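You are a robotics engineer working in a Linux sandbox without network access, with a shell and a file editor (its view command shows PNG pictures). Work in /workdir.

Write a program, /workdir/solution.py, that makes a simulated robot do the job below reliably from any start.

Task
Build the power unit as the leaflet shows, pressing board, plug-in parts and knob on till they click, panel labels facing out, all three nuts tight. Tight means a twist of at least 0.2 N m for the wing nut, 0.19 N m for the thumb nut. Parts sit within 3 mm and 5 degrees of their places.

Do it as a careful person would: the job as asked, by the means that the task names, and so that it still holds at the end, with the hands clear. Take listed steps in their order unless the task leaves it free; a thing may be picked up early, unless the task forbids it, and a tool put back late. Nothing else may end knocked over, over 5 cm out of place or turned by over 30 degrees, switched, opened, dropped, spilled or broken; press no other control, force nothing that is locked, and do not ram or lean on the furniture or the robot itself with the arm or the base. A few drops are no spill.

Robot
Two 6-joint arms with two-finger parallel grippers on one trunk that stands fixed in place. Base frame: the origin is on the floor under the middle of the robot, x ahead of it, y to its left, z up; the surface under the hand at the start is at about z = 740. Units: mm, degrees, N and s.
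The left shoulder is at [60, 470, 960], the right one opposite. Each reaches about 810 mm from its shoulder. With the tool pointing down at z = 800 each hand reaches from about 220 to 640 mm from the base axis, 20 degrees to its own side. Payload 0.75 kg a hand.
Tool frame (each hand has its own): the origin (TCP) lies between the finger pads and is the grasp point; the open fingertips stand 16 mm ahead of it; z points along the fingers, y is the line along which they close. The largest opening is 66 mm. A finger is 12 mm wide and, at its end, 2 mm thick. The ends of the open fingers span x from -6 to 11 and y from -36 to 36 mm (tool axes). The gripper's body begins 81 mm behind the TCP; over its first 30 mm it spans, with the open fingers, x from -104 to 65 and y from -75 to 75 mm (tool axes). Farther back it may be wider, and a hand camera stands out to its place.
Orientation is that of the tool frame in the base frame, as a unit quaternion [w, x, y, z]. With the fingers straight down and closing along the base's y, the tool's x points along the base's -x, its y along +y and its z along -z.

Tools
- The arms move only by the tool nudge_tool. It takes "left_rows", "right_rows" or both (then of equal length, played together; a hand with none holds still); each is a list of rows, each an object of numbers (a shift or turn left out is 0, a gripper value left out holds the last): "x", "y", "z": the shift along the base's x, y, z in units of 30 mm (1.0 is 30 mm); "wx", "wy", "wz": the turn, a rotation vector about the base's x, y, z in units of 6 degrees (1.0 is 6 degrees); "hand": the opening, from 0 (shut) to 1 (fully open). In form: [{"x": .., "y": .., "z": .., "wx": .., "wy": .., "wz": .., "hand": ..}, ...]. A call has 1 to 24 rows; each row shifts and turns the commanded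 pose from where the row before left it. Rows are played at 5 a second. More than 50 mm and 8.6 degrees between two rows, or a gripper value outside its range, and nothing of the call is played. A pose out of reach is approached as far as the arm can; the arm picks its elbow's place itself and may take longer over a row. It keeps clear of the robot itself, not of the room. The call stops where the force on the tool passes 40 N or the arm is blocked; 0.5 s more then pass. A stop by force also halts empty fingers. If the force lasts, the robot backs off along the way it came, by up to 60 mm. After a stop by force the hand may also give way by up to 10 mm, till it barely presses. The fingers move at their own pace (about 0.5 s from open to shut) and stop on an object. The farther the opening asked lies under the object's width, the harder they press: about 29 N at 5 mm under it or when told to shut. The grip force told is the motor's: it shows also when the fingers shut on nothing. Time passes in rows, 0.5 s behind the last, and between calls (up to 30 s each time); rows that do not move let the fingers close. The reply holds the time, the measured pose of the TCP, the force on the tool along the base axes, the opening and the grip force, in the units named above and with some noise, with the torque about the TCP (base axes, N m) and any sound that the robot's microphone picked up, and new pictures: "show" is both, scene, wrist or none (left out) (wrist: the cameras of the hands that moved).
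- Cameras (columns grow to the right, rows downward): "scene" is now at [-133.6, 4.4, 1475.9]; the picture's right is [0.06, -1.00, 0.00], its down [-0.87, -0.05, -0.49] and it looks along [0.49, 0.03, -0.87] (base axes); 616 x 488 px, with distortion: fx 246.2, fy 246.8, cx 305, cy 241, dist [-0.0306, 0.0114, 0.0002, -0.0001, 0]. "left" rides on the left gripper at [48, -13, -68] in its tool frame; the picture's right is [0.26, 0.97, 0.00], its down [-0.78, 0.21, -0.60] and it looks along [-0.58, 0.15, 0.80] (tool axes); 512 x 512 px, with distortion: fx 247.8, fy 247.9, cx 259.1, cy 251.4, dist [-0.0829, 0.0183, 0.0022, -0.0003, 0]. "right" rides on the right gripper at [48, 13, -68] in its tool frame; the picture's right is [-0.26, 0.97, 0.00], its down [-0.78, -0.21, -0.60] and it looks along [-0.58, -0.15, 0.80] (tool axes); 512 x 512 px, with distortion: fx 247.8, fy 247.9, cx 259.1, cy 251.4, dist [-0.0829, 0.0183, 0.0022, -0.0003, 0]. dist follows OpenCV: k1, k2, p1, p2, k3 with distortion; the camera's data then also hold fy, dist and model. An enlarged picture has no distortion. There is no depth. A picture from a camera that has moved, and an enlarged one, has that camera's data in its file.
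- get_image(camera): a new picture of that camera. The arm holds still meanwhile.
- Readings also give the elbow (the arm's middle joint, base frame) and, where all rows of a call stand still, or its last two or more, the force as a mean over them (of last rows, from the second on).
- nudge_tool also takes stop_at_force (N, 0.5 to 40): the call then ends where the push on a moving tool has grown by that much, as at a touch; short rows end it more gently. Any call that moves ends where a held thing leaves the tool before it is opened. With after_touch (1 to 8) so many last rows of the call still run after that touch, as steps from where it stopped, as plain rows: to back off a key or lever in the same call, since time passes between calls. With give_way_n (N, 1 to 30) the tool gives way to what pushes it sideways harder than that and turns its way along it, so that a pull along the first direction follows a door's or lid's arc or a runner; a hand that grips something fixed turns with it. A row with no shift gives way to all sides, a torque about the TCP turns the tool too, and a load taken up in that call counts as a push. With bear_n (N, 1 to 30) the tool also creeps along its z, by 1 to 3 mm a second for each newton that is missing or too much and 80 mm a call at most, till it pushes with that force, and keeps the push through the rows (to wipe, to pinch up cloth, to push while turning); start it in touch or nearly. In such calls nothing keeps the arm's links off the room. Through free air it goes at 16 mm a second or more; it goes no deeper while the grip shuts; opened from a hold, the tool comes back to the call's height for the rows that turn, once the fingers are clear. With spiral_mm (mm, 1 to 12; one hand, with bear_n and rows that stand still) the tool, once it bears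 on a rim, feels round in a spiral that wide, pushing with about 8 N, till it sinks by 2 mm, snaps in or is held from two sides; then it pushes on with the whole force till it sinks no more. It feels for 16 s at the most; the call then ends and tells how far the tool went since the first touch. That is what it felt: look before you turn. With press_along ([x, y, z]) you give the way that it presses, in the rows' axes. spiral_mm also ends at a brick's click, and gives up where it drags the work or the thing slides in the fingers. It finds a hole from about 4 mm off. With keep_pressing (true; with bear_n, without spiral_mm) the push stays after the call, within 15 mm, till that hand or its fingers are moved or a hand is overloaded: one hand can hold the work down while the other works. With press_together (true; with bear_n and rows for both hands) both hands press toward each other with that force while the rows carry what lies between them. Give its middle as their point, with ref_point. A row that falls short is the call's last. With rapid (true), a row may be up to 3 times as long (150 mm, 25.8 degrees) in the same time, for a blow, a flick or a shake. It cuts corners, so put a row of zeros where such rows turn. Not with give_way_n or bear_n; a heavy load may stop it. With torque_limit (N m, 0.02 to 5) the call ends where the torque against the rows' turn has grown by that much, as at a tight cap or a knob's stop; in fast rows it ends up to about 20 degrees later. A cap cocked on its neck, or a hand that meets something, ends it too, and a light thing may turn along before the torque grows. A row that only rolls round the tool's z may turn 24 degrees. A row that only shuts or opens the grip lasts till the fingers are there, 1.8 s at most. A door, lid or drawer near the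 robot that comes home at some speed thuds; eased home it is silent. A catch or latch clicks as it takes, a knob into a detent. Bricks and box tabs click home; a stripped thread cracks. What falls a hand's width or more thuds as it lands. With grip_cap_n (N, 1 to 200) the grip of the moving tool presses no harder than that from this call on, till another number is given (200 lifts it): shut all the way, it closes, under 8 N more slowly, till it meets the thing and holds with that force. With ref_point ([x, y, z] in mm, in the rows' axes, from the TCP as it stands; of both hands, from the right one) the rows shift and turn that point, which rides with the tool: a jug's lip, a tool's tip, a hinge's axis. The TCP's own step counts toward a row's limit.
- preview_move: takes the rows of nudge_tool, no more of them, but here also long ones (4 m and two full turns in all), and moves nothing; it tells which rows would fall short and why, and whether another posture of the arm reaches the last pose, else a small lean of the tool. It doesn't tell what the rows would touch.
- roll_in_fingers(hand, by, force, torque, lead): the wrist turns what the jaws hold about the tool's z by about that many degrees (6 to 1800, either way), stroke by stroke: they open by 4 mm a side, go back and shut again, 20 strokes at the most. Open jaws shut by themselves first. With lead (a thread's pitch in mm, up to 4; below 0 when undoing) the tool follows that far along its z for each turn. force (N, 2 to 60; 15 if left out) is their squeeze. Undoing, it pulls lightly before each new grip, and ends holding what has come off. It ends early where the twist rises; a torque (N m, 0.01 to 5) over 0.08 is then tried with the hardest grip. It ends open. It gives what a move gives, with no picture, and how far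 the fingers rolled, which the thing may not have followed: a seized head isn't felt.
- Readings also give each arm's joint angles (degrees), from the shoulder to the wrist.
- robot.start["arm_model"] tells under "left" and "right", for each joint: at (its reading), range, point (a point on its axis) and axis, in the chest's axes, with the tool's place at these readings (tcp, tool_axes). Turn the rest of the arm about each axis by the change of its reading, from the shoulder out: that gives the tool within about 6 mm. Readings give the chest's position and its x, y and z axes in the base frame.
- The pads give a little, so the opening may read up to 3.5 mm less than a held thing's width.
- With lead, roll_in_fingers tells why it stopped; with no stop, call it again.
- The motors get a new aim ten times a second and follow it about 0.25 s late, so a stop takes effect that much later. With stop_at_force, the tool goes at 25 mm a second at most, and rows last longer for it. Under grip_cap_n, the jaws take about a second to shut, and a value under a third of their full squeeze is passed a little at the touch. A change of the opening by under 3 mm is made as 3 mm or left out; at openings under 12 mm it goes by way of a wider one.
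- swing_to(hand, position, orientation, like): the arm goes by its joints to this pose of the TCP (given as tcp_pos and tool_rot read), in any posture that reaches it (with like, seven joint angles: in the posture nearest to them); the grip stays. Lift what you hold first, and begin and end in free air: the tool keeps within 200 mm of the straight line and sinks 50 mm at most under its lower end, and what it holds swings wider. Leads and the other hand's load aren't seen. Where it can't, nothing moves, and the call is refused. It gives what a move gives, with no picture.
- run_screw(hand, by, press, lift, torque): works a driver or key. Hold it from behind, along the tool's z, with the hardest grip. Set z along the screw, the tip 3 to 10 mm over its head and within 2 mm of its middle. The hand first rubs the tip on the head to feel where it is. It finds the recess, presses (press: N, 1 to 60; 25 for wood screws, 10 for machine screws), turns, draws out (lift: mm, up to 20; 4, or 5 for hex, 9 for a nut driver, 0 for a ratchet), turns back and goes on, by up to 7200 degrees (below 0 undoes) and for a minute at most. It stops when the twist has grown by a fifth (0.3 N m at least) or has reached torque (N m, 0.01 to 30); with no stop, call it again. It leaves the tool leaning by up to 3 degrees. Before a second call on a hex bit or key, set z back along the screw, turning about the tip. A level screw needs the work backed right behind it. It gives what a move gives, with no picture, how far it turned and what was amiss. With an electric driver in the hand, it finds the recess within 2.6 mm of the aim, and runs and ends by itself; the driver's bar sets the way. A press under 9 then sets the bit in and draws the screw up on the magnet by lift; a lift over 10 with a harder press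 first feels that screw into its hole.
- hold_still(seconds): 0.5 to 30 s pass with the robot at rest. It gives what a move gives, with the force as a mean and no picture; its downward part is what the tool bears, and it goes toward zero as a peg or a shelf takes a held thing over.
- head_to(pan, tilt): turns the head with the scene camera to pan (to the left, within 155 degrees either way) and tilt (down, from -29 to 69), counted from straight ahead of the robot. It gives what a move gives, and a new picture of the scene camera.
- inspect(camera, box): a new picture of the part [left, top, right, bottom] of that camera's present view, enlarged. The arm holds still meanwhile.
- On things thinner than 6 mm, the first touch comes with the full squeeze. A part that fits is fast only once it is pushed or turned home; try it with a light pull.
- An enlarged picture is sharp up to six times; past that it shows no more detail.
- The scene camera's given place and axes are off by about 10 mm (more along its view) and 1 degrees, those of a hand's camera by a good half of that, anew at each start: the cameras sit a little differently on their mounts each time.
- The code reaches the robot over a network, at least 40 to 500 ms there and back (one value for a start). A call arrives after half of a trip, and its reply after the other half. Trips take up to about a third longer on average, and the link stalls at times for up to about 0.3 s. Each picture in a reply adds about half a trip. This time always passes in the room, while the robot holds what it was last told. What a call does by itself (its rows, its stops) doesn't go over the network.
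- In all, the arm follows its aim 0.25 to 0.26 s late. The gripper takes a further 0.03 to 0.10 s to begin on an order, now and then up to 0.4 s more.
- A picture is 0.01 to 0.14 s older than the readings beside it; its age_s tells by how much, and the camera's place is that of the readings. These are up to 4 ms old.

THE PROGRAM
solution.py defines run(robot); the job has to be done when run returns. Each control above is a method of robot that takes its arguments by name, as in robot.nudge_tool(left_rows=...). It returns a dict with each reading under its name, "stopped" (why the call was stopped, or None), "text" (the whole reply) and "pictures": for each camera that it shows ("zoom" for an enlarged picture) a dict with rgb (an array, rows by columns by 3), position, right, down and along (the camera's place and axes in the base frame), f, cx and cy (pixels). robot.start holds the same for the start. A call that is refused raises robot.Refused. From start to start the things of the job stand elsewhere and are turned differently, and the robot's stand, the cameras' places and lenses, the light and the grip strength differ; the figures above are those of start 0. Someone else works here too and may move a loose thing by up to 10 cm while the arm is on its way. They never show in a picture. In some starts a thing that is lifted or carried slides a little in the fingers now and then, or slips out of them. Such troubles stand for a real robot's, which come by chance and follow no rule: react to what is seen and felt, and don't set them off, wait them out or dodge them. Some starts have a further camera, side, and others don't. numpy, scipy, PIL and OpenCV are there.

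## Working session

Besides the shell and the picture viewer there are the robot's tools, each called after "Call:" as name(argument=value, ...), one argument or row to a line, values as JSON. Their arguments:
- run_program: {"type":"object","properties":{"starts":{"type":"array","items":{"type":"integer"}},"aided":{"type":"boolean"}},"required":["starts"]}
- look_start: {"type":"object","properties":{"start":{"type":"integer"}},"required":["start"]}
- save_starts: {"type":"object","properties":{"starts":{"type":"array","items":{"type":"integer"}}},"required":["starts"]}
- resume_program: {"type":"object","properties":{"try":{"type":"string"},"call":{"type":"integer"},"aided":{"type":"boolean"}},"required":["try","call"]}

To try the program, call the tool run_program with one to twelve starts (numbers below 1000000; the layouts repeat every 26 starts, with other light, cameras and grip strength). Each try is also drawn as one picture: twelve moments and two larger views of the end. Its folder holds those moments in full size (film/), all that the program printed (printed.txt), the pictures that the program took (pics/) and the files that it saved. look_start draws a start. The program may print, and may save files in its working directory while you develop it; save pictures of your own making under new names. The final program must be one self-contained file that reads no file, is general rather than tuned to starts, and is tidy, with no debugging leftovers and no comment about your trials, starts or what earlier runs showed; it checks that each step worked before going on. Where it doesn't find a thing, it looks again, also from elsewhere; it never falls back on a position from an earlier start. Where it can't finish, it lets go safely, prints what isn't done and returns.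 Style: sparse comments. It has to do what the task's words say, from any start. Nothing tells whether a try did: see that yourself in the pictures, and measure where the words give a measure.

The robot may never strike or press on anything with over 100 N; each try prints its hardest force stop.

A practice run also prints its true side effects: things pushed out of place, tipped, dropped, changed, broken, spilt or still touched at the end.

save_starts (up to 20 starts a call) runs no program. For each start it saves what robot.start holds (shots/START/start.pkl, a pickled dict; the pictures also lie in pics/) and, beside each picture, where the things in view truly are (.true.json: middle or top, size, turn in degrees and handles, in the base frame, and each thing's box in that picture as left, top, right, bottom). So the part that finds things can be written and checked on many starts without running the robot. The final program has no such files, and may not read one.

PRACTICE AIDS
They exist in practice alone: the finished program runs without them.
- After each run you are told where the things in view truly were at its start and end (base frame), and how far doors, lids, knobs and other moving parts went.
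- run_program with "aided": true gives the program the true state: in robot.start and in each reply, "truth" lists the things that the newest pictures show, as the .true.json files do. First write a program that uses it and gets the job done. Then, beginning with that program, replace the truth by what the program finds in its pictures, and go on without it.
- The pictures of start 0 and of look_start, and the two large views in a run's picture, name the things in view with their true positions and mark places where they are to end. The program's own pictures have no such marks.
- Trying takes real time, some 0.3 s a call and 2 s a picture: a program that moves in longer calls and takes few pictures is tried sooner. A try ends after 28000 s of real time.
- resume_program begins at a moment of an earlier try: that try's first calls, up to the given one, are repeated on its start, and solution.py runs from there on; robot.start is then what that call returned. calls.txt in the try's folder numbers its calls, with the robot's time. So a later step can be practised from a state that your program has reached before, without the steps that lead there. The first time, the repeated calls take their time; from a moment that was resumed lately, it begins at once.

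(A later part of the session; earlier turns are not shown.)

View /workdir/pics/m0.png

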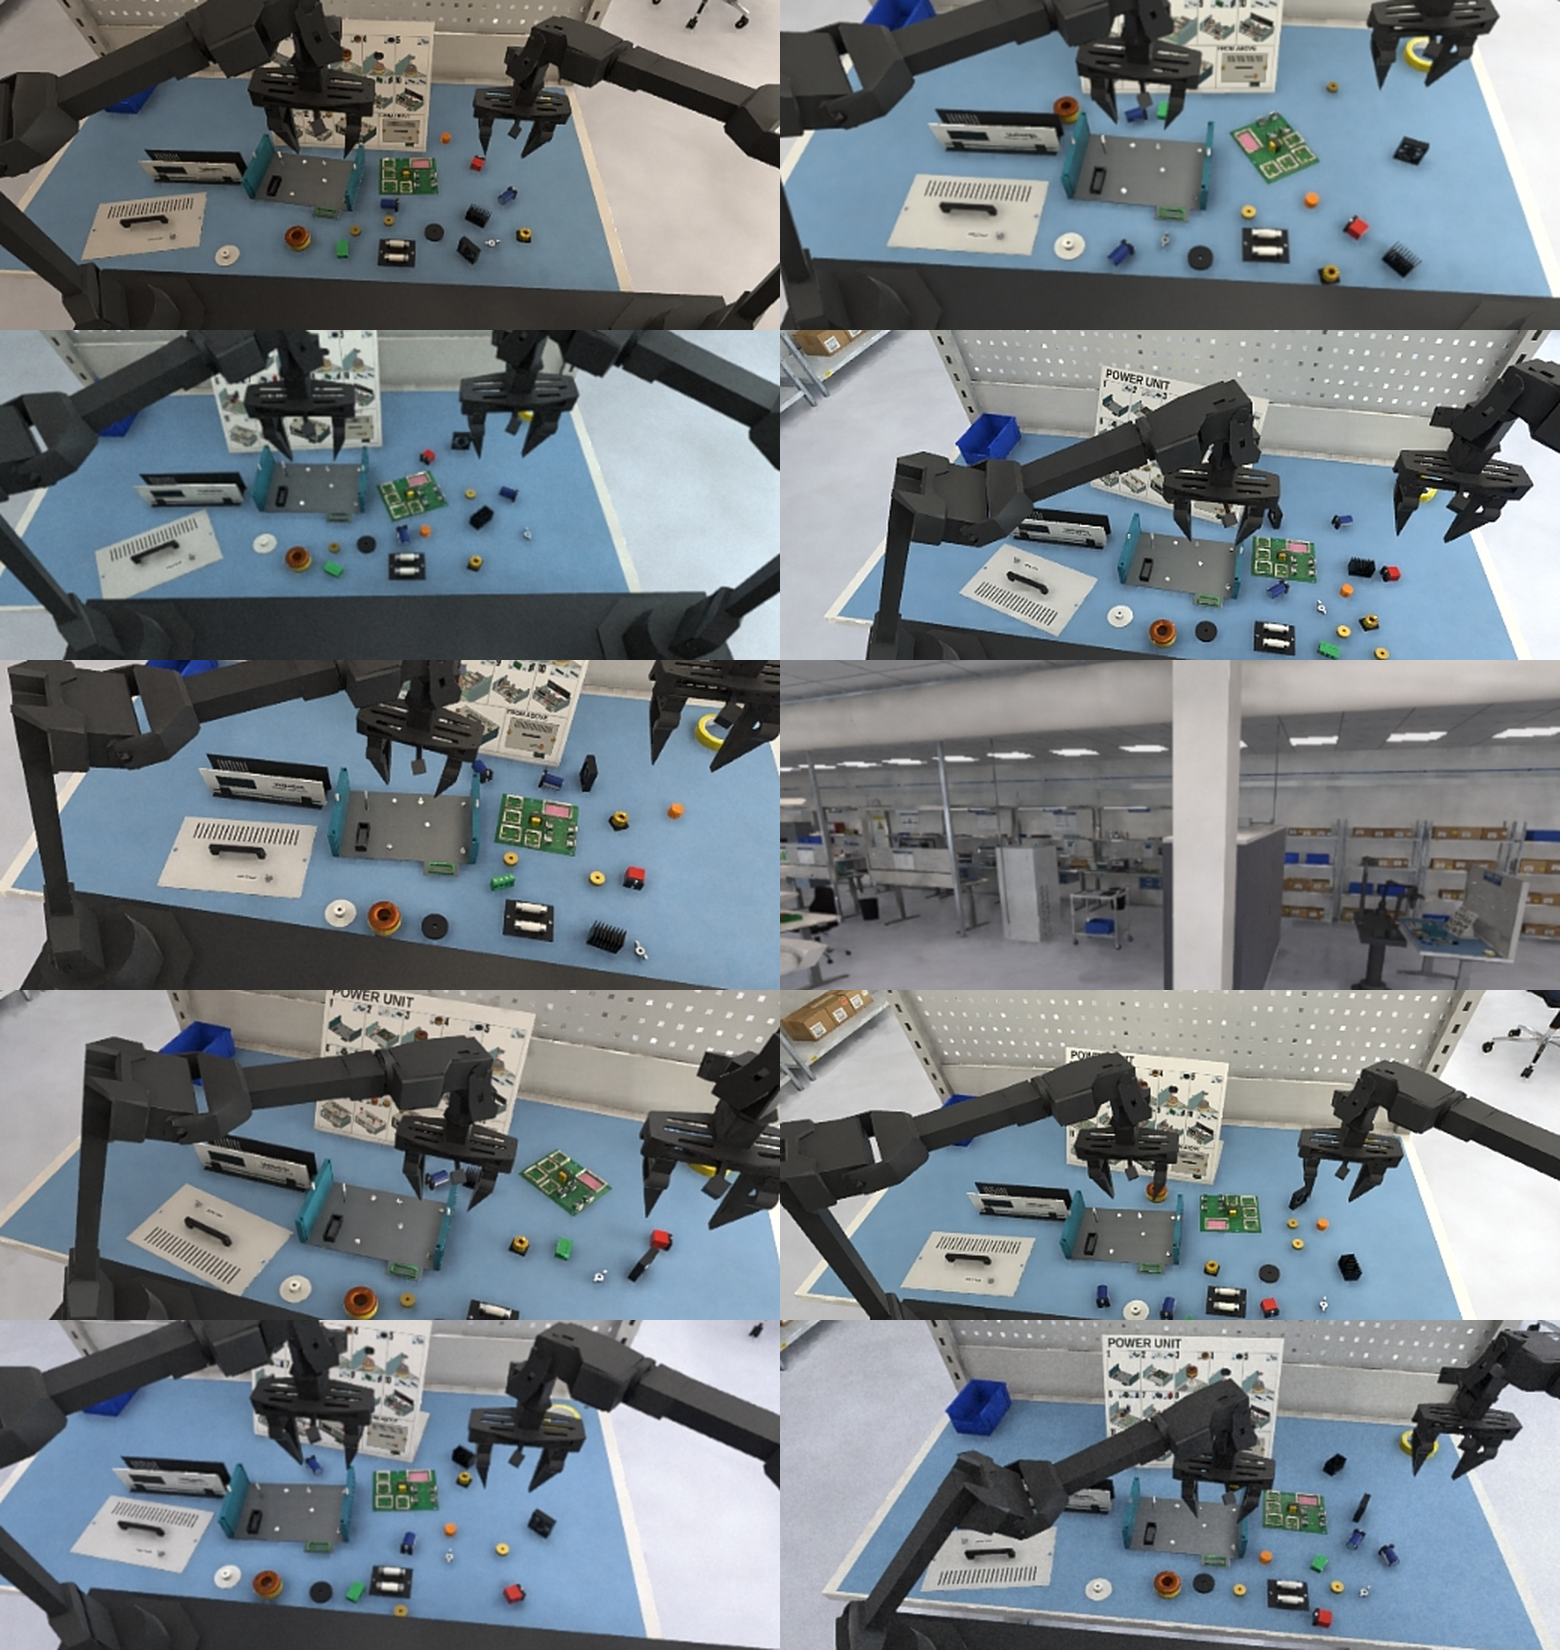

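```bash
cd /workdir && python3 -c "
import pickle
for s in range(28):
    d=pickle.load(open(f'shots/{s}/start.pkl','rb'))
    print(s,d.get('head pan, tilt'),d['chest position'],d['left_tcp_pos'],d['right_tcp_pos'],[(c,list(map(int,p['position'])),p['f'],p['rgb'].shape[:2]) for c,p in d['pictures'].items() if c in('scene','side')], d['pictures']['left']['f'],d['pictures']['right']['f'],d['pictures']['left']['cx'])
"
cat > solution.py <<'E'
import numpy as np, time
def run(robot):
    print(robot.start.keys())
    r=robot.swing_to(hand='left',position=[200,600,1100],orientation=[0,0,1,0])
    print(r['text'])
    r=robot.swing_to(hand='right',position=[200,-600,1100],orientation=[0,0,1,0])
    print(r['text'])
    r=robot.head_to(pan=8,tilt=40)
    print(r['text'])
    print(r.get('truth'))
    r=robot.inspect(camera='scene',box=[250,160,360,270])
    print(r['text'], {k:v for k,v in r['pictures']['zoom'].items() if k!='rgb'}, r['pictures']['zoom']['rgb'].shape)
E
```

```text
0 [3.4, 60.5] [0.1, -0.1, 960.1] [258.5, 129.6, 1095.4] [377.9, -175.0, 996.1] [('scene', [-133, 4, 1475], 246.2, (488, 616))] 247.8 247.8 259.1
1 [4.6, 61.6] [-0.1, 0.1, 959.9] [341.2, 89.2, 999.8] [421.3, -282.2, 1019.3] [('scene', [-135, 5, 1474], 315.8, (488, 616))] 247.8 247.8 259.1
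2 [-1.7, 62.1] [0.0, 0.1, 960.0] [328.3, 129.8, 1053.6] [309.6, -169.1, 1076.0] [('scene', [-135, -2, 1473], 251.3, (488, 616)), ('side', [278, -2523, 2246], 254.0, (576, 768))] 247.8 247.8 259.1
3 [8.6, 55.4] [-0.2, 0.1, 960.1] [286.9, 23.4, 1040.7] [316.9, -272.2, 1068.2] [('scene', [-127, 12, 1482], 266.2, (488, 616)), ('side', [540, -2875, 2243], 352.0, (576, 768))] 247.8 247.8 259.1
4 [9.8, 61.2] [0.0, -0.0, 959.9] [341.9, 84.5, 987.9] [349.6, -228.5, 1075.7] [('scene', [-135, 12, 1475], 320.3, (488, 616)), ('side', [-555, -5523, 1976], 423.0, (576, 768))] 247.8 247.8 259.1
5 None [0.1, 0.0, 960.0] [318.4, 153.6, 1043.4] [273.7, -91.2, 1062.4] [('scene', [-709, -5008, 2054], 283.0, (488, 616)), ('side', [-1149, -4414, 1929], 257.6, (576, 768))] 247.8 247.8 259.1
6 [16.1, 53.6] [0.0, 0.2, 960.1] [343.3, 79.0, 967.8] [301.8, -184.1, 1074.4] [('scene', [-127, 22, 1485], 327.2, (488, 616))] 247.8 247.8 259.1
7 [7.9, 53.7] [-0.1, -0.1, 959.8] [317.8, 152.6, 1036.7] [375.6, -181.0, 1014.2] [('scene', [-124, 11, 1484], 267.5, (488, 616)), ('side', [494, 2753, 1896], 241.7, (576, 768))] 247.8 247.8 259.1
8 [6.2, 59.5] [-0.0, -0.0, 960.0] [310.6, 167.8, 1057.7] [336.4, -105.3, 1008.7] [('scene', [-132, 8, 1477], 280.0, (488, 616)), ('side', [796, 2049, 1983], 261.7, (576, 768))] 247.8 247.8 259.1
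9 [5.4, 55.4] [0.1, -0.0, 960.0] [352.1, -6.1, 966.4] [460.5, -378.8, 1000.7] [('scene', [-127, 7, 1482], 279.5, (488, 616))] 247.8 247.8 259.1
10 [11.3, 58.5] [-0.3, 0.0, 960.0] [340.9, 89.3, 1017.3] [383.7, -231.4, 1049.0] [('scene', [-132, 14, 1478], 322.7, (488, 616))] 247.8 247.8 259.1
11 [17.2, 58.8] [-0.0, 0.0, 959.9] [344.7, 235.5, 1025.5] [340.6, -87.8, 1002.2] [('scene', [-134, 22, 1478], 312.2, (488, 616)), ('side', [982, 1067, 2273], 791.3, (576, 768))] 247.8 247.8 259.1
12 [15.1, 57.1] [-0.0, -0.0, 960.2] [360.5, 210.4, 1031.2] [277.3, -78.8, 1061.1] [('scene', [-131, 20, 1480], 331.4, (488, 616))] 247.8 247.8 259.1
13 [10.5, 41.5] [0.2, -0.1, 960.0] [339.8, 92.9, 1000.4] [368.8, -273.2, 1091.1] [('scene', [-113, 17, 1504], 249.6, (488, 616))] 247.8 247.8 259.1
14 None [0.1, 0.1, 960.0] [360.3, 211.2, 1025.1] [276.7, -79.7, 968.5] [('scene', [-748, -6212, 2099], 361.6, (488, 616)), ('side', [1034, 1182, 1819], 791.3, (576, 768))] 247.8 247.8 259.1
15 [7.6, 58.4] [0.2, 0.2, 959.9] [335.8, 109.0, 1033.2] [332.6, -117.2, 1036.6] [('scene', [-131, 10, 1478], 301.5, (488, 616)), ('side', [973, -250, 2320], 285.0, (576, 768))] 247.8 247.8 259.1
16 None [0.2, 0.0, 960.0] [345.6, 64.2, 967.3] [340.3, -241.9, 1095.7] [('scene', [912, 2689, 1826], 258.3, (488, 616)), ('side', [-1494, -6784, 2038], 454.4, (576, 768))] 247.8 247.8 259.1
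17 [1.0, 59.8] [0.1, 0.0, 959.8] [344.7, 68.2, 967.0] [345.8, -233.1, 1012.7] [('scene', [-132, 1, 1476], 255.8, (488, 616)), ('side', [549, 2423, 2238], 241.7, (576, 768))] 247.8 247.8 259.1
18 [14.5, 56.7] [0.1, -0.0, 960.2] [316.8, 156.2, 1052.4] [314.9, -159.2, 1064.0] [('scene', [-130, 19, 1481], 287.6, (488, 616)), ('side', [951, -769, 2073], 791.3, (576, 768))] 247.8 247.8 259.1
19 [12.4, 60.9] [-0.1, -0.1, 960.1] [348.5, 53.5, 1016.6] [314.0, -161.8, 1089.4] [('scene', [-135, 15, 1475], 319.7, (488, 616)), ('side', [185, -2777, 2246], 260.2, (576, 768))] 247.8 247.8 259.1
20 [9.4, 58.3] [-0.1, 0.0, 960.0] [348.8, 47.0, 968.2] [342.7, -306.6, 1048.1] [('scene', [-131, 12, 1478], 332.3, (488, 616))] 247.8 247.8 259.1
21 [10.0, 54.9] [0.0, -0.1, 960.1] [312.4, 166.1, 1068.1] [262.6, -118.9, 1065.9] [('scene', [-127, 14, 1483], 298.0, (488, 616))] 247.8 247.8 259.1
22 None [-0.1, -0.2, 959.9] [347.4, 58.7, 996.4] [408.4, -302.6, 994.2] [('scene', [-878, -5087, 2032], 284.6, (488, 616)), ('side', [910, 1520, 1905], 791.3, (576, 768))] 247.8 247.8 259.1
23 [14.4, 52.6] [-0.1, -0.2, 959.9] [346.5, 63.4, 990.5] [315.9, -157.7, 1056.8] [('scene', [-125, 20, 1486], 310.0, (488, 616)), ('side', [954, -745, 2286], 312.5, (576, 768))] 247.8 247.8 259.1
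24 [7.1, 52.2] [-0.0, 0.2, 960.0] [351.1, 20.9, 1003.9] [387.4, -265.0, 1073.9] [('scene', [-123, 10, 1487], 263.7, (488, 616))] 247.8 247.8 259.1
25 [9.1, 45.7] [-0.2, -0.0, 960.2] [270.8, 100.9, 1065.6] [393.2, -134.1, 969.1] [('scene', [-116, 14, 1497], 301.5, (488, 616)), ('side', [1093, 2003, 2334], 392.7, (576, 768))] 247.8 247.8 259.1
26 [16.2, 49.0] [-0.1, 0.1, 959.9] [316.9, 155.5, 1024.7] [322.7, -142.8, 1058.2] [('scene', [-122, 24, 1492], 279.7, (488, 616))] 247.8 247.8 259.1
27 [7.3, 48.1] [-0.0, -0.3, 959.9] [339.6, 94.5, 967.9] [382.5, -278.1, 1012.2] [('scene', [-119, 11, 1493], 322.3, (488, 616)), ('side', [386, 2818, 2152], 241.7, (576, 768))] 247.8 247.8 259.1
```

Call:
run_program(
  starts=[0],
  aided=true,
)

```text
start 0: the program ran to its end; ended at 7 s after 4 calls; force stops 0; side effects: none; picture: runs/003_start0/film.png
truly, at the start (base frame, mm): unit chassis middle [487.0, 263.0, 781.0], turned -96.0 degrees; white transformer seat middle [270.0, 414.0, 747.0], turned -168.0 degrees; ring transformer middle [315.0, 256.0, 755.0], turned -89.0 degrees; clamp disc middle [353.0, -60.0, 744.0], turned 168.0 degrees; case fan middle [296.0, -135.0, 765.0], turned -46.0 degrees; white front panel middle [490.0, 555.0, 775.0], turned -90.0 degrees; black rear panel middle [530.0, 555.0, 775.0], turned -90.0 degrees; unit lid middle [346.0, 636.0, 753.0], turned -79.0 degrees; main board middle [530.0, 7.0, 752.0], turned -87.0 degrees; blue capacitor middle [426.0, 49.0, 752.0], turned 85.0 degrees; blue capacitor middle [465.0, -241.0, 752.0], turned 132.0 degrees; yellow choke middle [353.0, -271.0, 751.0], turned 86.0 degrees; red relay middle [572.0, -174.0, 751.0], turned 159.0 degrees; black heat sink middle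 [398.0, -164.0, 756.0], turned 60.0 degrees; white fuse middle [276.0, 25.0, 755.0], turned -90.0 degrees; white fuse middle [312.0, 25.0, 755.0], turned -90.0 degrees
truly, at the end (base frame, mm): unit chassis middle [487.0, 263.0, 781.0], turned -96.0 degrees; white transformer seat middle [270.0, 414.0, 747.0], turned -168.0 degrees; ring transformer middle [315.0, 256.0, 755.0], turned -89.0 degrees; clamp disc middle [353.0, -60.0, 744.0], turned 168.0 degrees; case fan middle [296.0, -135.0, 765.0], turned -46.0 degrees; white front panel middle [490.0, 555.0, 775.0], turned -90.0 degrees; black rear panel middle [530.0, 555.0, 775.0], turned -90.0 degrees; unit lid middle [346.0, 636.0, 753.0], turned -79.0 degrees; main board middle [530.0, 7.0, 752.0], turned -87.0 degrees; blue capacitor middle [426.0, 49.0, 752.0], turned 85.0 degrees; blue capacitor middle [465.0, -241.0, 752.0], turned 132.0 degrees; yellow choke middle [353.0, -271.0, 751.0], turned 86.0 degrees; red relay middle [572.0, -174.0, 751.0], turned 159.0 degrees; black heat sink middle [398.0, -164.0, 756.0], turned 60.0 degrees; white fuse middle [276.0, 25.0, 755.0], turned -90.0 degrees; white fuse middle [312.0, 25.0, 755.0], turned -90.0 degrees
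0], 'yaw': -96.0, 'tilt': 0, 'foot_top_z': [740.0, 823.0]}, {'name': 'white transformer seat', 'centre': [270.0, 414.0, 747.0], 'size': [54.0, 54.0, 15.0], 'yaw': -168.0, 'tilt': 0, 'foot_top_z': [740.0, 755.0]}, {'name': 'ring transformer', 'centre': [315.0, 256.0, 755.0], 'size': [54.0, 54.0, 30.0], 'yaw': -89.0, 'tilt': 0, 'foot_top_z': [740.0, 770.0]}, {'name': 'clamp disc', 'centre': [353.0, -60.0, 744.0], 'size': [46.0, 46.0, 9.0], 'yaw': 168.0, 'tilt': 0, 'foot_top_z': [740.0, 749.0]}, {'name': 'case fan', 'centre': [296.0, -135.0, 765.0], 'size': [15.0, 50.0, 50.0], 'yaw': -46.0, 'tilt': 0, 'foot_top_z': [740.0, 790.0]}, {'name': 'white front panel', 'centre': [490.0, 555.0, 775.0], 'size': [248.0, 2.0, 61.0], 'yaw': -90.0, 'tilt': 0, 'foot_top_z': [744.0, 805.0]}, {'name': 'black rear panel', 'centre': [530.0, 555.0, 775.0], 'size': [248.0, 2.0, 61.0], 'yaw': -90.0, 'tilt': 0, 'foot_top_z': [744.0, 805.0]}, {'name': 'unit lid', 'centre': [346.0, 636.0, 753.0], 'size': [268.0, 164.0, 26.0], 'yaw': -79.0, 'tilt': 0, 'foot_top_z': [740.0, 766.0]}, {'name': 'main board', 'centre': [530.0, 7.0, 752.0], 'size': [150.0, 124.0, 24.0], 'yaw': -87.0, 'tilt': 0, 'foot_top_z': [740.0, 764.0]}, {'name': 'blue capacitor', 'centre': [426.0, 49.0, 752.0], 'size': [26.0, 26.0, 43.0], 'yaw': 85.0, 'tilt': 92, 'foot_top_z': [739.0, 766.0]}, {'name': 'blue capacitor', 'centre': [465.0, -241.0, 752.0], 'size': [26.0, 26.0, 43.0], 'yaw': 132.0, 'tilt': 92, 'foot_top_z': [739.0, 766.0]}, {'name': 'yellow choke', 'centre': [353.0, -271.0, 751.0], 'size': [32.0, 28.0, 21.0], 'yaw': 86.0, 'tilt': 0, 'foot_top_z': [740.0, 761.0]}, {'name': 'red relay', 'centre': [572.0, -174.0, 751.0], 'size': [22.0, 30.0, 32.0], 'yaw': 159.0, 'tilt': 91, 'foot_top_z': [739.0, 762.0]}, {'name': 'black heat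 sink', 'centre': [398.0, -164.0, 756.0], 'size': [50.0, 30.0, 32.0], 'yaw': 60.0, 'tilt': 0, 'foot_top_z': [740.0, 772.0]}, {'name': 'white fuse', 'centre': [276.0, 25.0, 755.0], 'size': [51.0, 14.0, 14.0], 'yaw': -90.0, 'tilt': 9, 'foot_top_z': [747.0, 763.0]}, {'name': 'white fuse', 'centre': [312.0, 25.0, 755.0], 'size': [51.0, 14.0, 14.0], 'yaw': -90.0, 'tilt': 9, 'foot_top_z': [747.0, 763.0]}]
4.43 times; it has an f, cx and cy of its own {'position': array([-111.4,   13.6, 1506.6]), 'right': array([ 0.1403, -0.9901,  0.    ]), 'down': array([-0.637 , -0.0903, -0.7655]), 'along': array([ 0.758 ,  0.1074, -0.6434]), 'f': 1089.9, 'cx': 307.9, 'cy': 359.2, 'age_s': 0.042} (488, 616, 3)
```

```bash
cd /workdir && ls -R runs/003_start0 && head -c 3500 runs/003_start0/printed.txt; cat runs/003_start0/calls.txt
```

```text
runs/003_start0:
calls.txt
film
film.png
pics
printed.txt
solution.py

runs/003_start0/film:
00_0s.png
01_0s.png
02_5s.png
03_5s.png
04_5s.png
05_5s.png
06_7s.png
07_7s.png
08_7s.png
09_7s.png
10_7s.png
11_7s.png

runs/003_start0/pics:
000_left.json
000_left.png
000_right.json
000_right.png
000_scene.json
000_scene.png
004_scene.json
004_scene.png
005_zoom.json
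005_zoom.png
dict_keys(['stopped', 'text', 'time', 'left_tcp_pos', 'left_tool_rot', 'left_ft_force', 'left_wrist_torque', 'left_width', 'left_grasp_force', 'left_joint angles', 'left_elbow', 'right_tcp_pos', 'right_tool_rot', 'right_ft_force', 'right_wrist_torque', 'right_width', 'right_grasp_force', 'right_joint angles', 'right_elbow', 'chest position', 'chest axes', 'head pan, tilt', 'truth', 'pictures', 'arm_model'])
time: 2.9
left_tcp_pos: [200.9, 601.0, 1098.3]
left_tool_rot: [-0.005, 0.001, 1.0, -0.004]
left_ft_force: [3.9, 3.4, 4.6]
left_wrist_torque: [-0.05, 0.15, -0.02]
left_width: 66.1
left_grasp_force: 0.0
left_joint angles: [-42.9, -30.5, 0.0, 111.0, 0.0, 100.2, -43.1]
left_elbow: [-14.1, 401.1, 1249.0]
right_tcp_pos: [378.2, -175.2, 996.1]
right_tool_rot: [-0.005, -0.002, 1.0, -0.007]
right_ft_force: [-1.8, -2.7, -0.3]
right_wrist_torque: [0.12, -0.05, -0.02]
right_width: 66.1
right_grasp_force: 0.0
right_joint angles: [42.9, 15.9, 0.0, 81.1, -0.1, 84.1, 42.6]
right_elbow: [161.9, -375.0, 1231.9]
chest position: [0.1, -0.1, 960.1]
chest axes: [[1.0, 0.0, 0.0], [0.0, 1.0, 0.0], [0.0, 0.0, 1.0]]
head pan, tilt: [3.4, 60.5]
time: 5.4
left_tcp_pos: [200.9, 600.9, 1098.2]
left_tool_rot: [-0.005, 0.001, 1.0, -0.004]
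left_ft_force: [4.3, 3.2, 4.3]
left_wrist_torque: [0.0, 0.13, 0.0]
left_width: 66.1
left_grasp_force: 0.0
left_joint angles: [-42.9, -30.5, 0.0, 111.1, 0.0, 100.2, -43.1]
left_elbow: [-14.1, 401.1, 1249.0]
right_tcp_pos: [201.8, -600.9, 1098.0]
right_tool_rot: [-0.003, -0.002, 1.0, 0.001]
right_ft_force: [3.6, -3.8, 2.9]
right_wrist_torque: [-0.16, -0.06, -0.01]
right_width: 66.1
right_grasp_force: 0.0
right_joint angles: [-42.5, -30.7, 0.0, 111.2, -0.2, 99.8, -42.8]
right_elbow: [-15.2, -400.9, 1247.9]
chest position: [0.1, -0.1, 960.1]
chest axes: [[1.0, 0.0, 0.0], [0.0, 1.0, 0.0], [0.0, 0.0, 1.0]]
head pan, tilt: [3.4, 60.5]
time: 6.8
left_tcp_pos: [200.9, 600.9, 1098.2]
left_tool_rot: [-0.005, 0.001, 1.0, -0.004]
left_ft_force: [2.8, 3.0, 4.8]
left_wrist_torque: [-0.02, 0.12, 0.01]
left_width: 66.1
left_grasp_force: 0.1
left_joint angles: [-42.9, -30.5, 0.0, 111.1, 0.0, 100.2, -43.1]
left_elbow: [-14.1, 401.1, 1249.0]
right_tcp_pos: [201.4, -601.0, 1098.1]
right_tool_rot: [-0.003, -0.002, 1.0, 0.001]
right_ft_force: [3.6, -2.3, 1.8]
right_wrist_torque: [-0.14, -0.11, 0.01]
right_width: 66.1
right_grasp_force: 0.0
right_joint angles: [-42.7, -30.7, 0.0, 111.2, -0.2, 99.8, -42.9]
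right_elbow: [-15.2, -400.9, 1247.9]
chest position: [0.1, -0.1, 960.1]
chest axes: [[1.0, 0.0, 0.0], [0.0, 1.0, 0.0], [0.0, 0.0, 1.0]]
head pan, tilt: [8.1, 40.1]
[{'name': 'unit chassis', 'centre': [487.0, 263.0, 781.0], 'size': [264.0, 192.0, 83.0], 'yaw': -96.0, 'tilt': 0, 'foot_top_z': [740.0, 823.0]}, {'name': 'white transformer seat', 'centre': [270.0, 414.0, 747.0], 'size': [54.0, 54.0, 15.0], 'yaw': -168.0, 'tilt': 0, 'foot_top_z': [740.0, 755.0]}, {'name': 'ring transformer', 'centre': [315.0, 256.0, 755.0], 'size': [54.0, 54.0, 30.0], 'yaw': -89.0, 'tilt': 0, 'foot_top_z': [740.0, 770.0]}, {'name': 'clamp disc', 'centre': [353.0, -60.0, 744.0], 'size': [46.0, 46.0, 9.0], 'yaw': 168.0, 'tilt': 0, 'foot_top_z': [740.0, 749.0]}, {'name': 'case fan', 'centre': [296.0, -135.0, 765.0], 'size': [15.0, 50.0, 50.0], 'yaw': -46.0, 'tilt': 0, 'foot_top_z': [740.0, 790.0]}, {'name': 'white front panel', 'centre': [490.0, 555.0, 775.0], 'size': [248.0, 2.0, 61.0], 'yaw': -90.0, 'tilt': 0, 'foot_top_z': [744.0, 805.0]}, {'name': 'black rear panel', 'centre1 2.9 s swing_to
2 5.4 s swing_to
3 6.8 s head_to
4 7.2 s inspect
```

View /workdir/runs/003_start0/film.png

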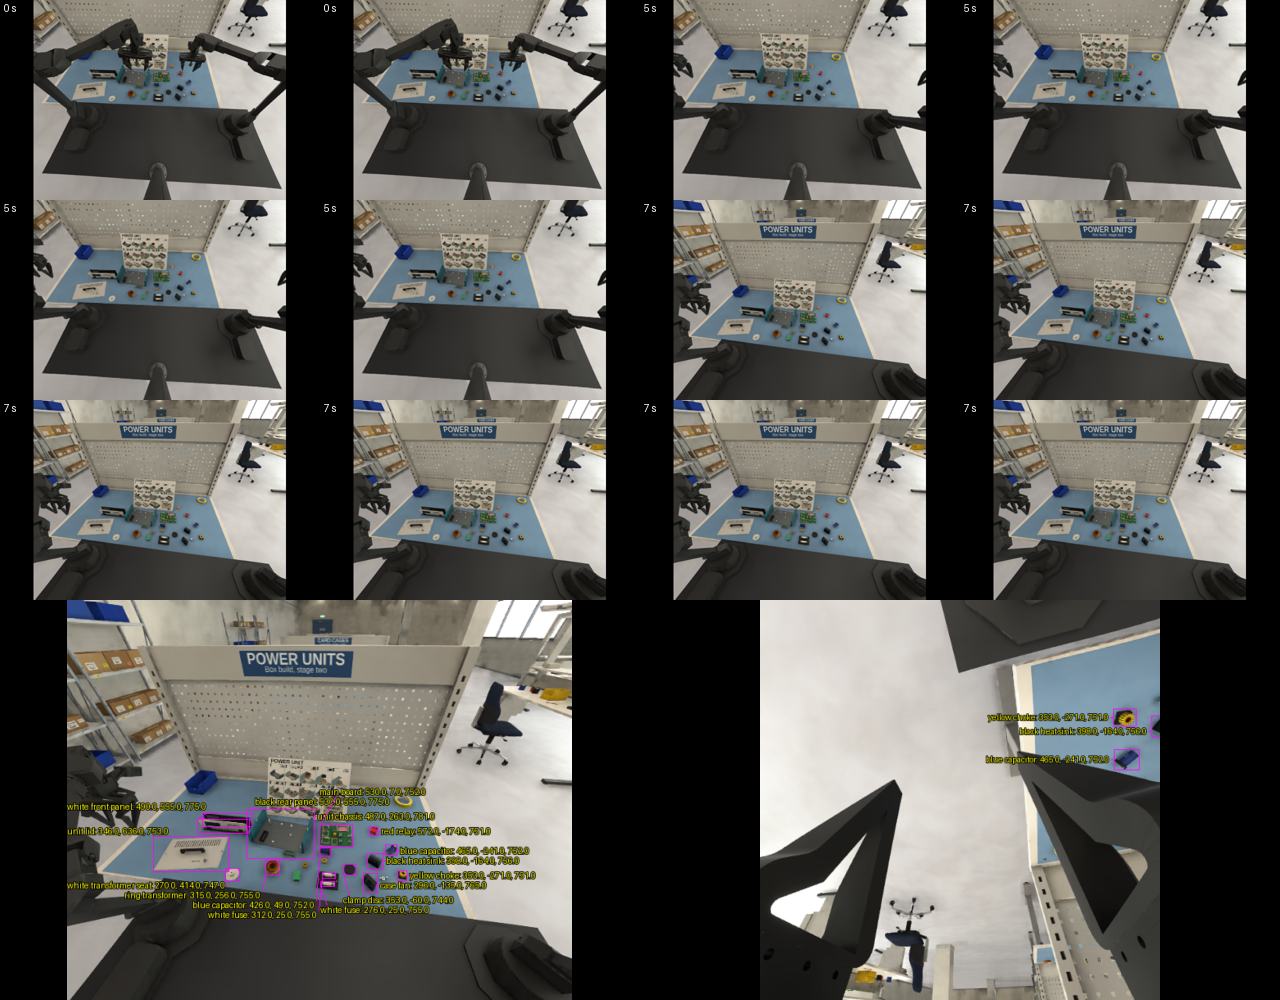

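```bash
cd /workdir && cat > solution.py <<'E'
import numpy as np, time, pickle
from scipy.spatial.transform import Rotation as Ro
def q(R):
    x,y,z,w=Ro.from_matrix(R).as_quat(); return [w,x,y,z]
D=np.diag([-1.,1,-1])
def run(robot):
    r=robot.swing_to(hand='right',position=[300,-400,1100],orientation=[0,0,1,0])
    R=Ro.from_euler('y',-40,degrees=True).as_matrix()@Ro.from_euler('z',-15,degrees=True).as_matrix()@D
    r=robot.swing_to(hand='left',position=[520,150,1080],orientation=q(R))
    r=robot.get_image(camera='left')
    out=[r['pictures']['left']]
    t=time.time()
    for j in range(0,280,70):
        for i in range(80,440,70):
            r=robot.inspect(camera='left',box=[i,j,i+85,j+85])
            out.append(r['pictures']['zoom'])
    print(time.time()-t, r['time'], r['text'][-200:])
    pickle.dump(out,open('leaf.pkl','wb'))
E
```

```text
(no output)
```

Call:
run_program(
  starts=[0],
)

```text
start 0: the program crashed; ended at 5 s after 9 calls; force stops 0; side effects: none; picture: runs/004_start0/film.png
truly, at the start (base frame, mm): unit chassis middle [487.0, 263.0, 781.0], turned -96.0 degrees; white transformer seat middle [270.0, 414.0, 747.0], turned -168.0 degrees; ring transformer middle [315.0, 256.0, 755.0], turned -89.0 degrees; clamp disc middle [353.0, -60.0, 744.0], turned 168.0 degrees; case fan middle [296.0, -135.0, 765.0], turned -46.0 degrees; white front panel middle [490.0, 555.0, 775.0], turned -90.0 degrees; black rear panel middle [530.0, 555.0, 775.0], turned -90.0 degrees; unit lid middle [346.0, 636.0, 753.0], turned -79.0 degrees; main board middle [530.0, 7.0, 752.0], turned -87.0 degrees; blue capacitor middle [426.0, 49.0, 752.0], turned 85.0 degrees; blue capacitor middle [465.0, -241.0, 752.0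], turned 132.0 degrees; yellow choke middle [353.0, -271.0, 751.0], turned 86.0 degrees; red relay middle [572.0, -174.0, 751.0], turned 159.0 degrees; black heat sink middle [398.0, -164.0, 756.0], turned 60.0 degrees; white fuse middle [276.0, 25.0, 755.0], turned -90.0 degrees; white fuse middle [312.0, 25.0, 755.0], turned -90.0 degrees
truly, at the end (base frame, mm): unit chassis middle [487.0, 263.0, 781.0], turned -96.0 degrees; white transformer seat middle [270.0, 414.0, 747.0], turned -168.0 degrees; ring transformer middle [315.0, 256.0, 755.0], turned -89.0 degrees; clamp disc middle [353.0, -60.0, 744.0], turned 168.0 degrees; case fan middle [296.0, -135.0, 765.0], turned -46.0 degrees; white front panel middle [490.0, 555.0, 775.0], turned -90.0 degrees; black rear panel middle [530.0, 555.0, 775.0], turned -90.0 degrees; unit lid middle [346.0, 636.0, 753.0], turned -79.0 degrees; main board middle [530.0, 7.0, 752.0], turned -87.0 degrees; blue capacitor middle [426.0, 49.0, 752.0], turned 85.0 degrees; blue capacitor middle [465.0, -241.0, 752.0], turned 132.0 degrees; yellow choke middle [353.0, -271.0, 751.0], turned 86.0 degrees; red relay middle [572.0, -174.0, 751.0], turned 159.0 degrees; black heat sink middle [398.0, -164.0, 756.0], turned 60.0 degrees; white fuse middle [276.0, 25.0, 755.0], turned -90.0 degrees; white fuse middle [312.0, 25.0, 755.0], turned -90.0 degrees
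Traceback (most recent call last):
  File "solution.py", line 15, in run
    r=robot.inspect(camera='left',box=[i,j,i+85,j+85])
Refused: 515 is not a number from 0 to 512
```

```bash
cd /workdir && ls runs/004_start0/pics
```

```text
000_left.json
000_left.png
000_right.json
000_right.png
000_scene.json
000_scene.png
003_left.json
003_left.png
004_zoom.json
004_zoom.png
005_zoom.json
005_zoom.png
006_zoom.json
006_zoom.png
007_zoom.json
007_zoom.png
008_zoom.json
008_zoom.png
```

View /workdir/runs/004_start0/pics/004_left.png

```text
The path /workdir/runs/004_start0/pics/004_left.png does not exist. Please provide a valid path.
```

View /workdir/runs/004_start0/pics/003_left.png

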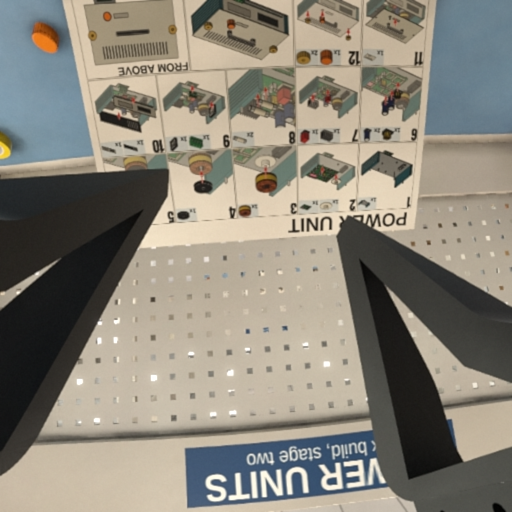

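```bash
cd /workdir && cat > solution.py <<'E'
import numpy as np, time, pickle
from scipy.spatial.transform import Rotation as Ro
def q(R):
    x,y,z,w=Ro.from_matrix(R).as_quat(); return [w,x,y,z]
D=np.diag([-1.,1,-1])
def run(robot):
    r=robot.swing_to(hand='right',position=[300,-400,1100],orientation=[0,0,1,0])
    res=[]
    for a in (-28,-55):
        R=Ro.from_euler('y',a,degrees=True).as_matrix()@Ro.from_euler('z',-15,degrees=True).as_matrix()@D
        r=robot.swing_to(hand='left',position=[520,150,1080],orientation=q(R))
        r=robot.get_image(camera='left')
        out=[r['pictures']['left']]
        t=time.time()
        for j in (0,80,160):
            for i in range(30,440,78):
                r=robot.inspect(camera='left',box=[i,j,i+85,j+85])
                out.append(r['pictures']['zoom'])
        print(time.time()-t, r['time'], r['text'][-200:])
        res.append(out)
    pickle.dump(res,open('leaf.pkl','wb'))
E
```

```text
(no output)
```

Call:
run_program(
  starts=[0],
  aided=true,
)

```text
start 0: the program crashed; ended at 9 s after 21 calls; force stops 0; side effects: none; picture: runs/005_start0/film.png
truly, at the start (base frame, mm): unit chassis middle [487.0, 263.0, 781.0], turned -96.0 degrees; white transformer seat middle [270.0, 414.0, 747.0], turned -168.0 degrees; ring transformer middle [315.0, 256.0, 755.0], turned -89.0 degrees; clamp disc middle [353.0, -60.0, 744.0], turned 168.0 degrees; case fan middle [296.0, -135.0, 765.0], turned -46.0 degrees; white front panel middle [490.0, 555.0, 775.0], turned -90.0 degrees; black rear panel middle [530.0, 555.0, 775.0], turned -90.0 degrees; unit lid middle [346.0, 636.0, 753.0], turned -79.0 degrees; main board middle [530.0, 7.0, 752.0], turned -87.0 degrees; blue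 capacitor middle [426.0, 49.0, 752.0], turned 85.0 degrees; blue capacitor middle [465.0, -241.0, 752.0], turned 132.0 degrees; yellow choke middle [353.0, -271.0, 751.0], turned 86.0 degrees; red relay middle [572.0, -174.0, 751.0], turned 159.0 degrees; black heat sink middle [398.0, -164.0, 756.0], turned 60.0 degrees; white fuse middle [276.0, 25.0, 755.0], turned -90.0 degrees; white fuse middle [312.0, 25.0, 755.0], turned -90.0 degrees
truly, at the end (base frame, mm): unit chassis middle [487.0, 263.0, 781.0], turned -96.0 degrees; white transformer seat middle [270.0, 414.0, 747.0], turned -168.0 degrees; ring transformer middle [315.0, 256.0, 755.0], turned -89.0 degrees; clamp disc middle [353.0, -60.0, 744.0], turned 168.0 degrees; case fan middle [296.0, -135.0, 765.0], turned -46.0 degrees; white front panel middle [490.0, 555.0, 775.0], turned -90.0 degrees; black rear panel middle [530.0, 555.0, 775.0], turned -90.0 degrees; unit lid middle [346.0, 636.0, 753.0], turned -79.0 degrees; main board middle [530.0, 7.0, 752.0], turned -87.0 degrees; blue capacitor middle [426.0, 49.0, 752.0], turned 85.0 degrees; blue capacitor middle [465.0, -241.0, 752.0], turned 132.0 degrees; yellow choke middle [353.0, -271.0, 751.0], turned 86.0 degrees; red relay middle [572.0, -174.0, 751.0], turned 159.0 degrees; black heat sink middle [398.0, -164.0, 756.0], turned 60.0 degrees; white fuse middle [276.0, 25.0, 755.0], turned -90.0 degrees; white fuse middle [312.0, 25.0, 755.0], turned -90.0 degrees
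Traceback (most recent call last):
  File "solution.py", line 19, in run
    print(time.time()-t, r['time'], r['text'][-200:])
                         ~^^^^^^^^
KeyError: 'time'
```

```bash
cd /workdir; ls runs/005_start0/pics | tr '\n' ' '; cat runs/005_start0/pics/003_left.json; echo; cat runs/005_start0/pics/004_zoom.json; echo;  cat runs/005_start0/pics/012_zoom.json; python3 -c "
import json,glob,cv2,numpy as np
F=1500
W=np.zeros((1700,3400,3),np.uint8)
for f in sorted(glob.glob('runs/005_start0/pics/*zoom.json')):
    j=json.load(open(f)); im=cv2.imread(f[:-4]+'png')
    s=F/j['f']
    M=np.array([[s,0,1650-s*j['cx']],[0,s,1700-s*j['cy']]])
    w=cv2.warpAffine(im,M,(3400,1700)); m=cv2.warpAffine(np.ones(im.shape[:2],np.uint8),M,(3400,1700),flags=0)
    m=cv2.erode(m,np.ones((5,5)))
    W[m>0]=w[m>0]
print(im.shape)
W=W[::-1,::-1]
cv2.imwrite('pics/leaf.png',W)
cv2.imwrite('pics/leaf_s.png',cv2.resize(W,None,fx=.55,fy=.55,interpolation=cv2.INTER_AREA))
"
```

```text
000_left.json 000_left.png 000_right.json 000_right.png 000_scene.json 000_scene.png 003_left.json 003_left.png 004_zoom.json 004_zoom.png 005_zoom.json 005_zoom.png 006_zoom.json 006_zoom.png 007_zoom.json 007_zoom.png 008_zoom.json 008_zoom.png 009_zoom.json 009_zoom.png 010_zoom.json 010_zoom.png 012_zoom.json 012_zoom.png 013_zoom.json 013_zoom.png 014_zoom.json 014_zoom.png 015_zoom.json 015_zoom.png 016_zoom.json 016_zoom.png 017_zoom.json 017_zoom.png 018_zoom.json 018_zoom.png 019_zoom.json 019_zoom.png 020_zoom.json 020_zoom.png 021_zoom.json 021_zoom.png 022_zoom.json 022_zoom.png {"position": [443.1, 151.8, 1108.3], "right": [-0.0024, 0.9999, 0.0102], "down": [0.4499, -0.008, 0.8931], "along": [0.8931, 0.0068, -0.4498], "f": 247.8, "cx": 259.1, "cy": 251.4, "fy": 247.9, "dist": [-0.0829, 0.0183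, 0.0022, -0.0003, 0], "model": "radial", "age_s": 0.042}
{"position": [444.0, 151.2, 1108.7], "right": [-0.0016, 1.0, 0.0087], "down": [0.4475, -0.0071, 0.8942], "along": [0.8943, 0.0053, -0.4475], "f": 1242.9, "cx": 1277.7, "cy": 1404.1, "age_s": 0.032}
{"position": [444.0, 151.2, 1108.7], "right": [-0.0016, 1.0, 0.0086], "down": [0.4474, -0.007, 0.8943], "along": [0.8943, 0.0053, -0.4474], "f": 1321.1, "cx": 866.3, "cy": 981.1, "age_s": 0.029}(512, 512, 3)
```

View /workdir/pics/leaf_s.png

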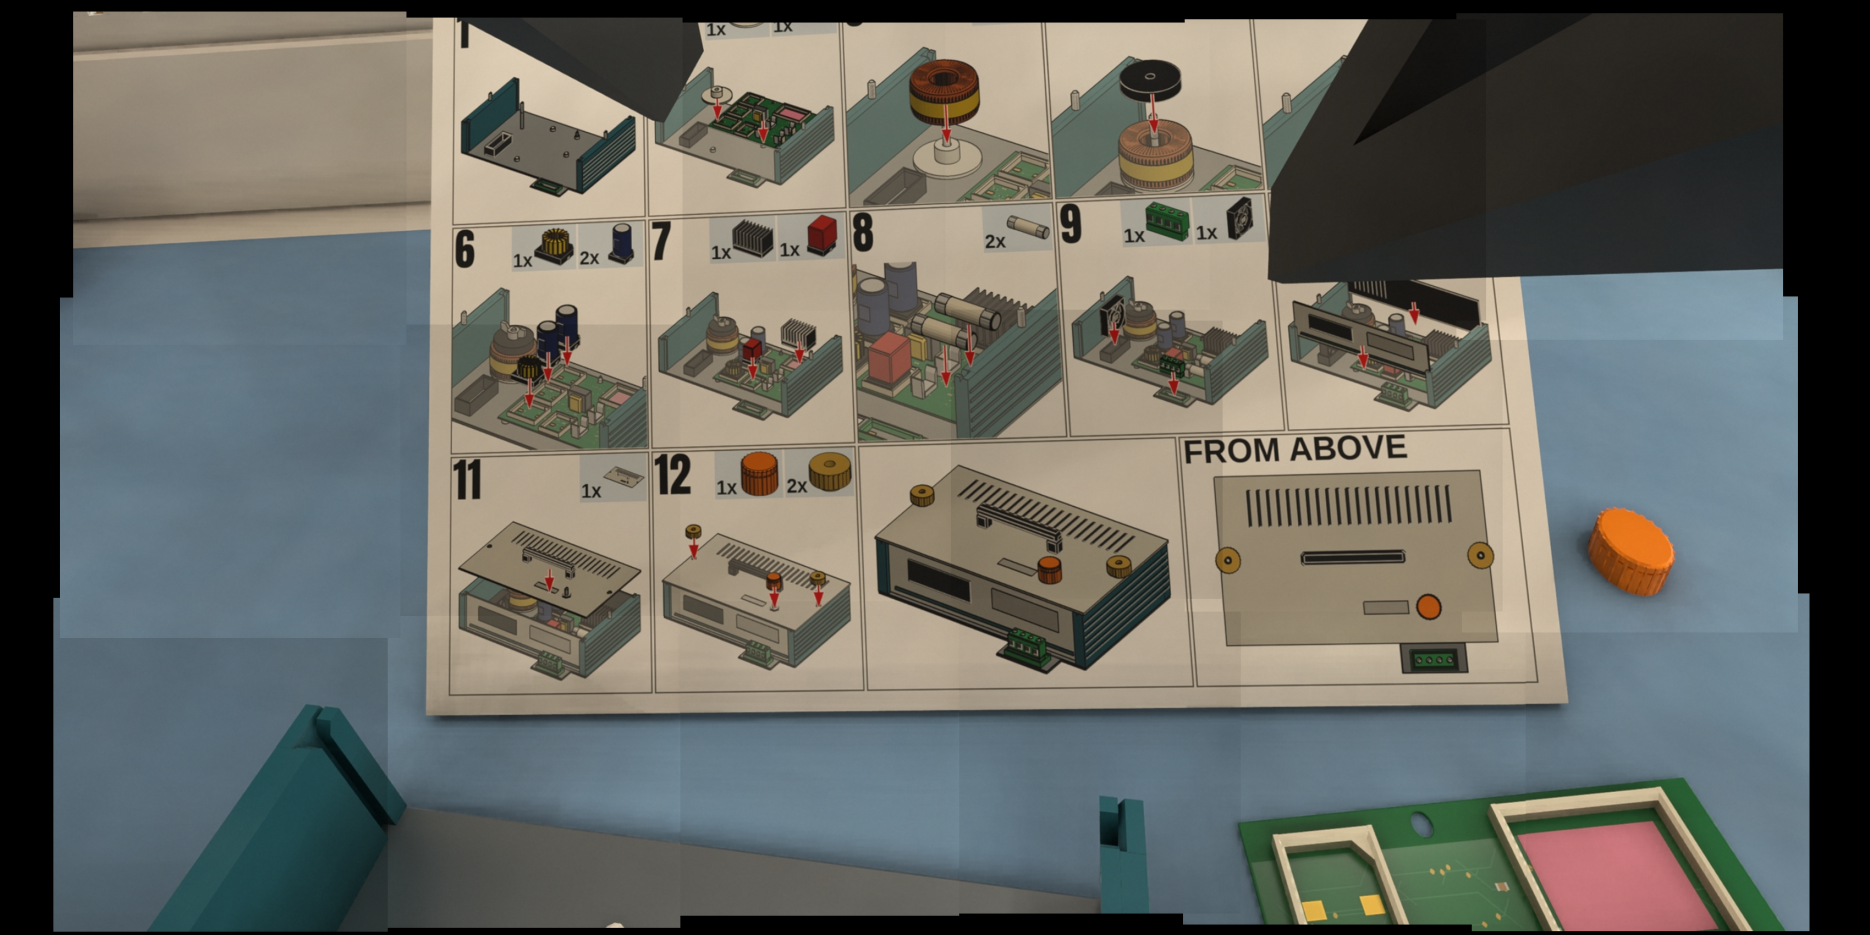

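```bash
cd /workdir && echo "X=1" > devlib.py && cat > solution.py <<'E'
import numpy as np, time, pickle, os
from scipy.spatial.transform import Rotation as Ro
def q(R):
    x,y,z,w=Ro.from_matrix(R).as_quat(); return [w,x,y,z]
D=np.diag([-1.,1,-1])
def run(robot):
    print(os.getcwd(), os.listdir('.'), os.path.exists('/workdir/devlib.py'), time.time(), os.cpu_count())
    r=robot.swing_to(hand='right',position=[300,-400,1100],orientation=[0,0,1,0])
    R=Ro.from_euler('y',-55,degrees=True).as_matrix()@Ro.from_euler('z',-15,degrees=True).as_matrix()@D
    r=robot.swing_to(hand='left',position=[560,150,1080],orientation=q(R))
    t=time.time()
    r=robot.get_image(camera='left')
    print('img',time.time()-t); t=time.time()
    for j in (0,110):
        for i in range(30,400,110):
            r=robot.inspect(camera='left',box=[i,j,i+115,j+115])
    print('8 zoom',time.time()-t, r['text'], r.keys()); t=time.time()
    r=robot.hold_still(seconds=20)
    print('hold 20',time.time()-t); t=time.time()
    r=robot.nudge_tool(left_rows=[{'x':-.2}]*24)
    print('24 rows',time.time()-t, r['time']); t=time.time()
    for i in range(5): r=robot.nudge_tool(left_rows=[{'x':-.2}])
    print('5 calls',time.time()-t, r['time'], time.time())
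E
```

```text
(no output)
```

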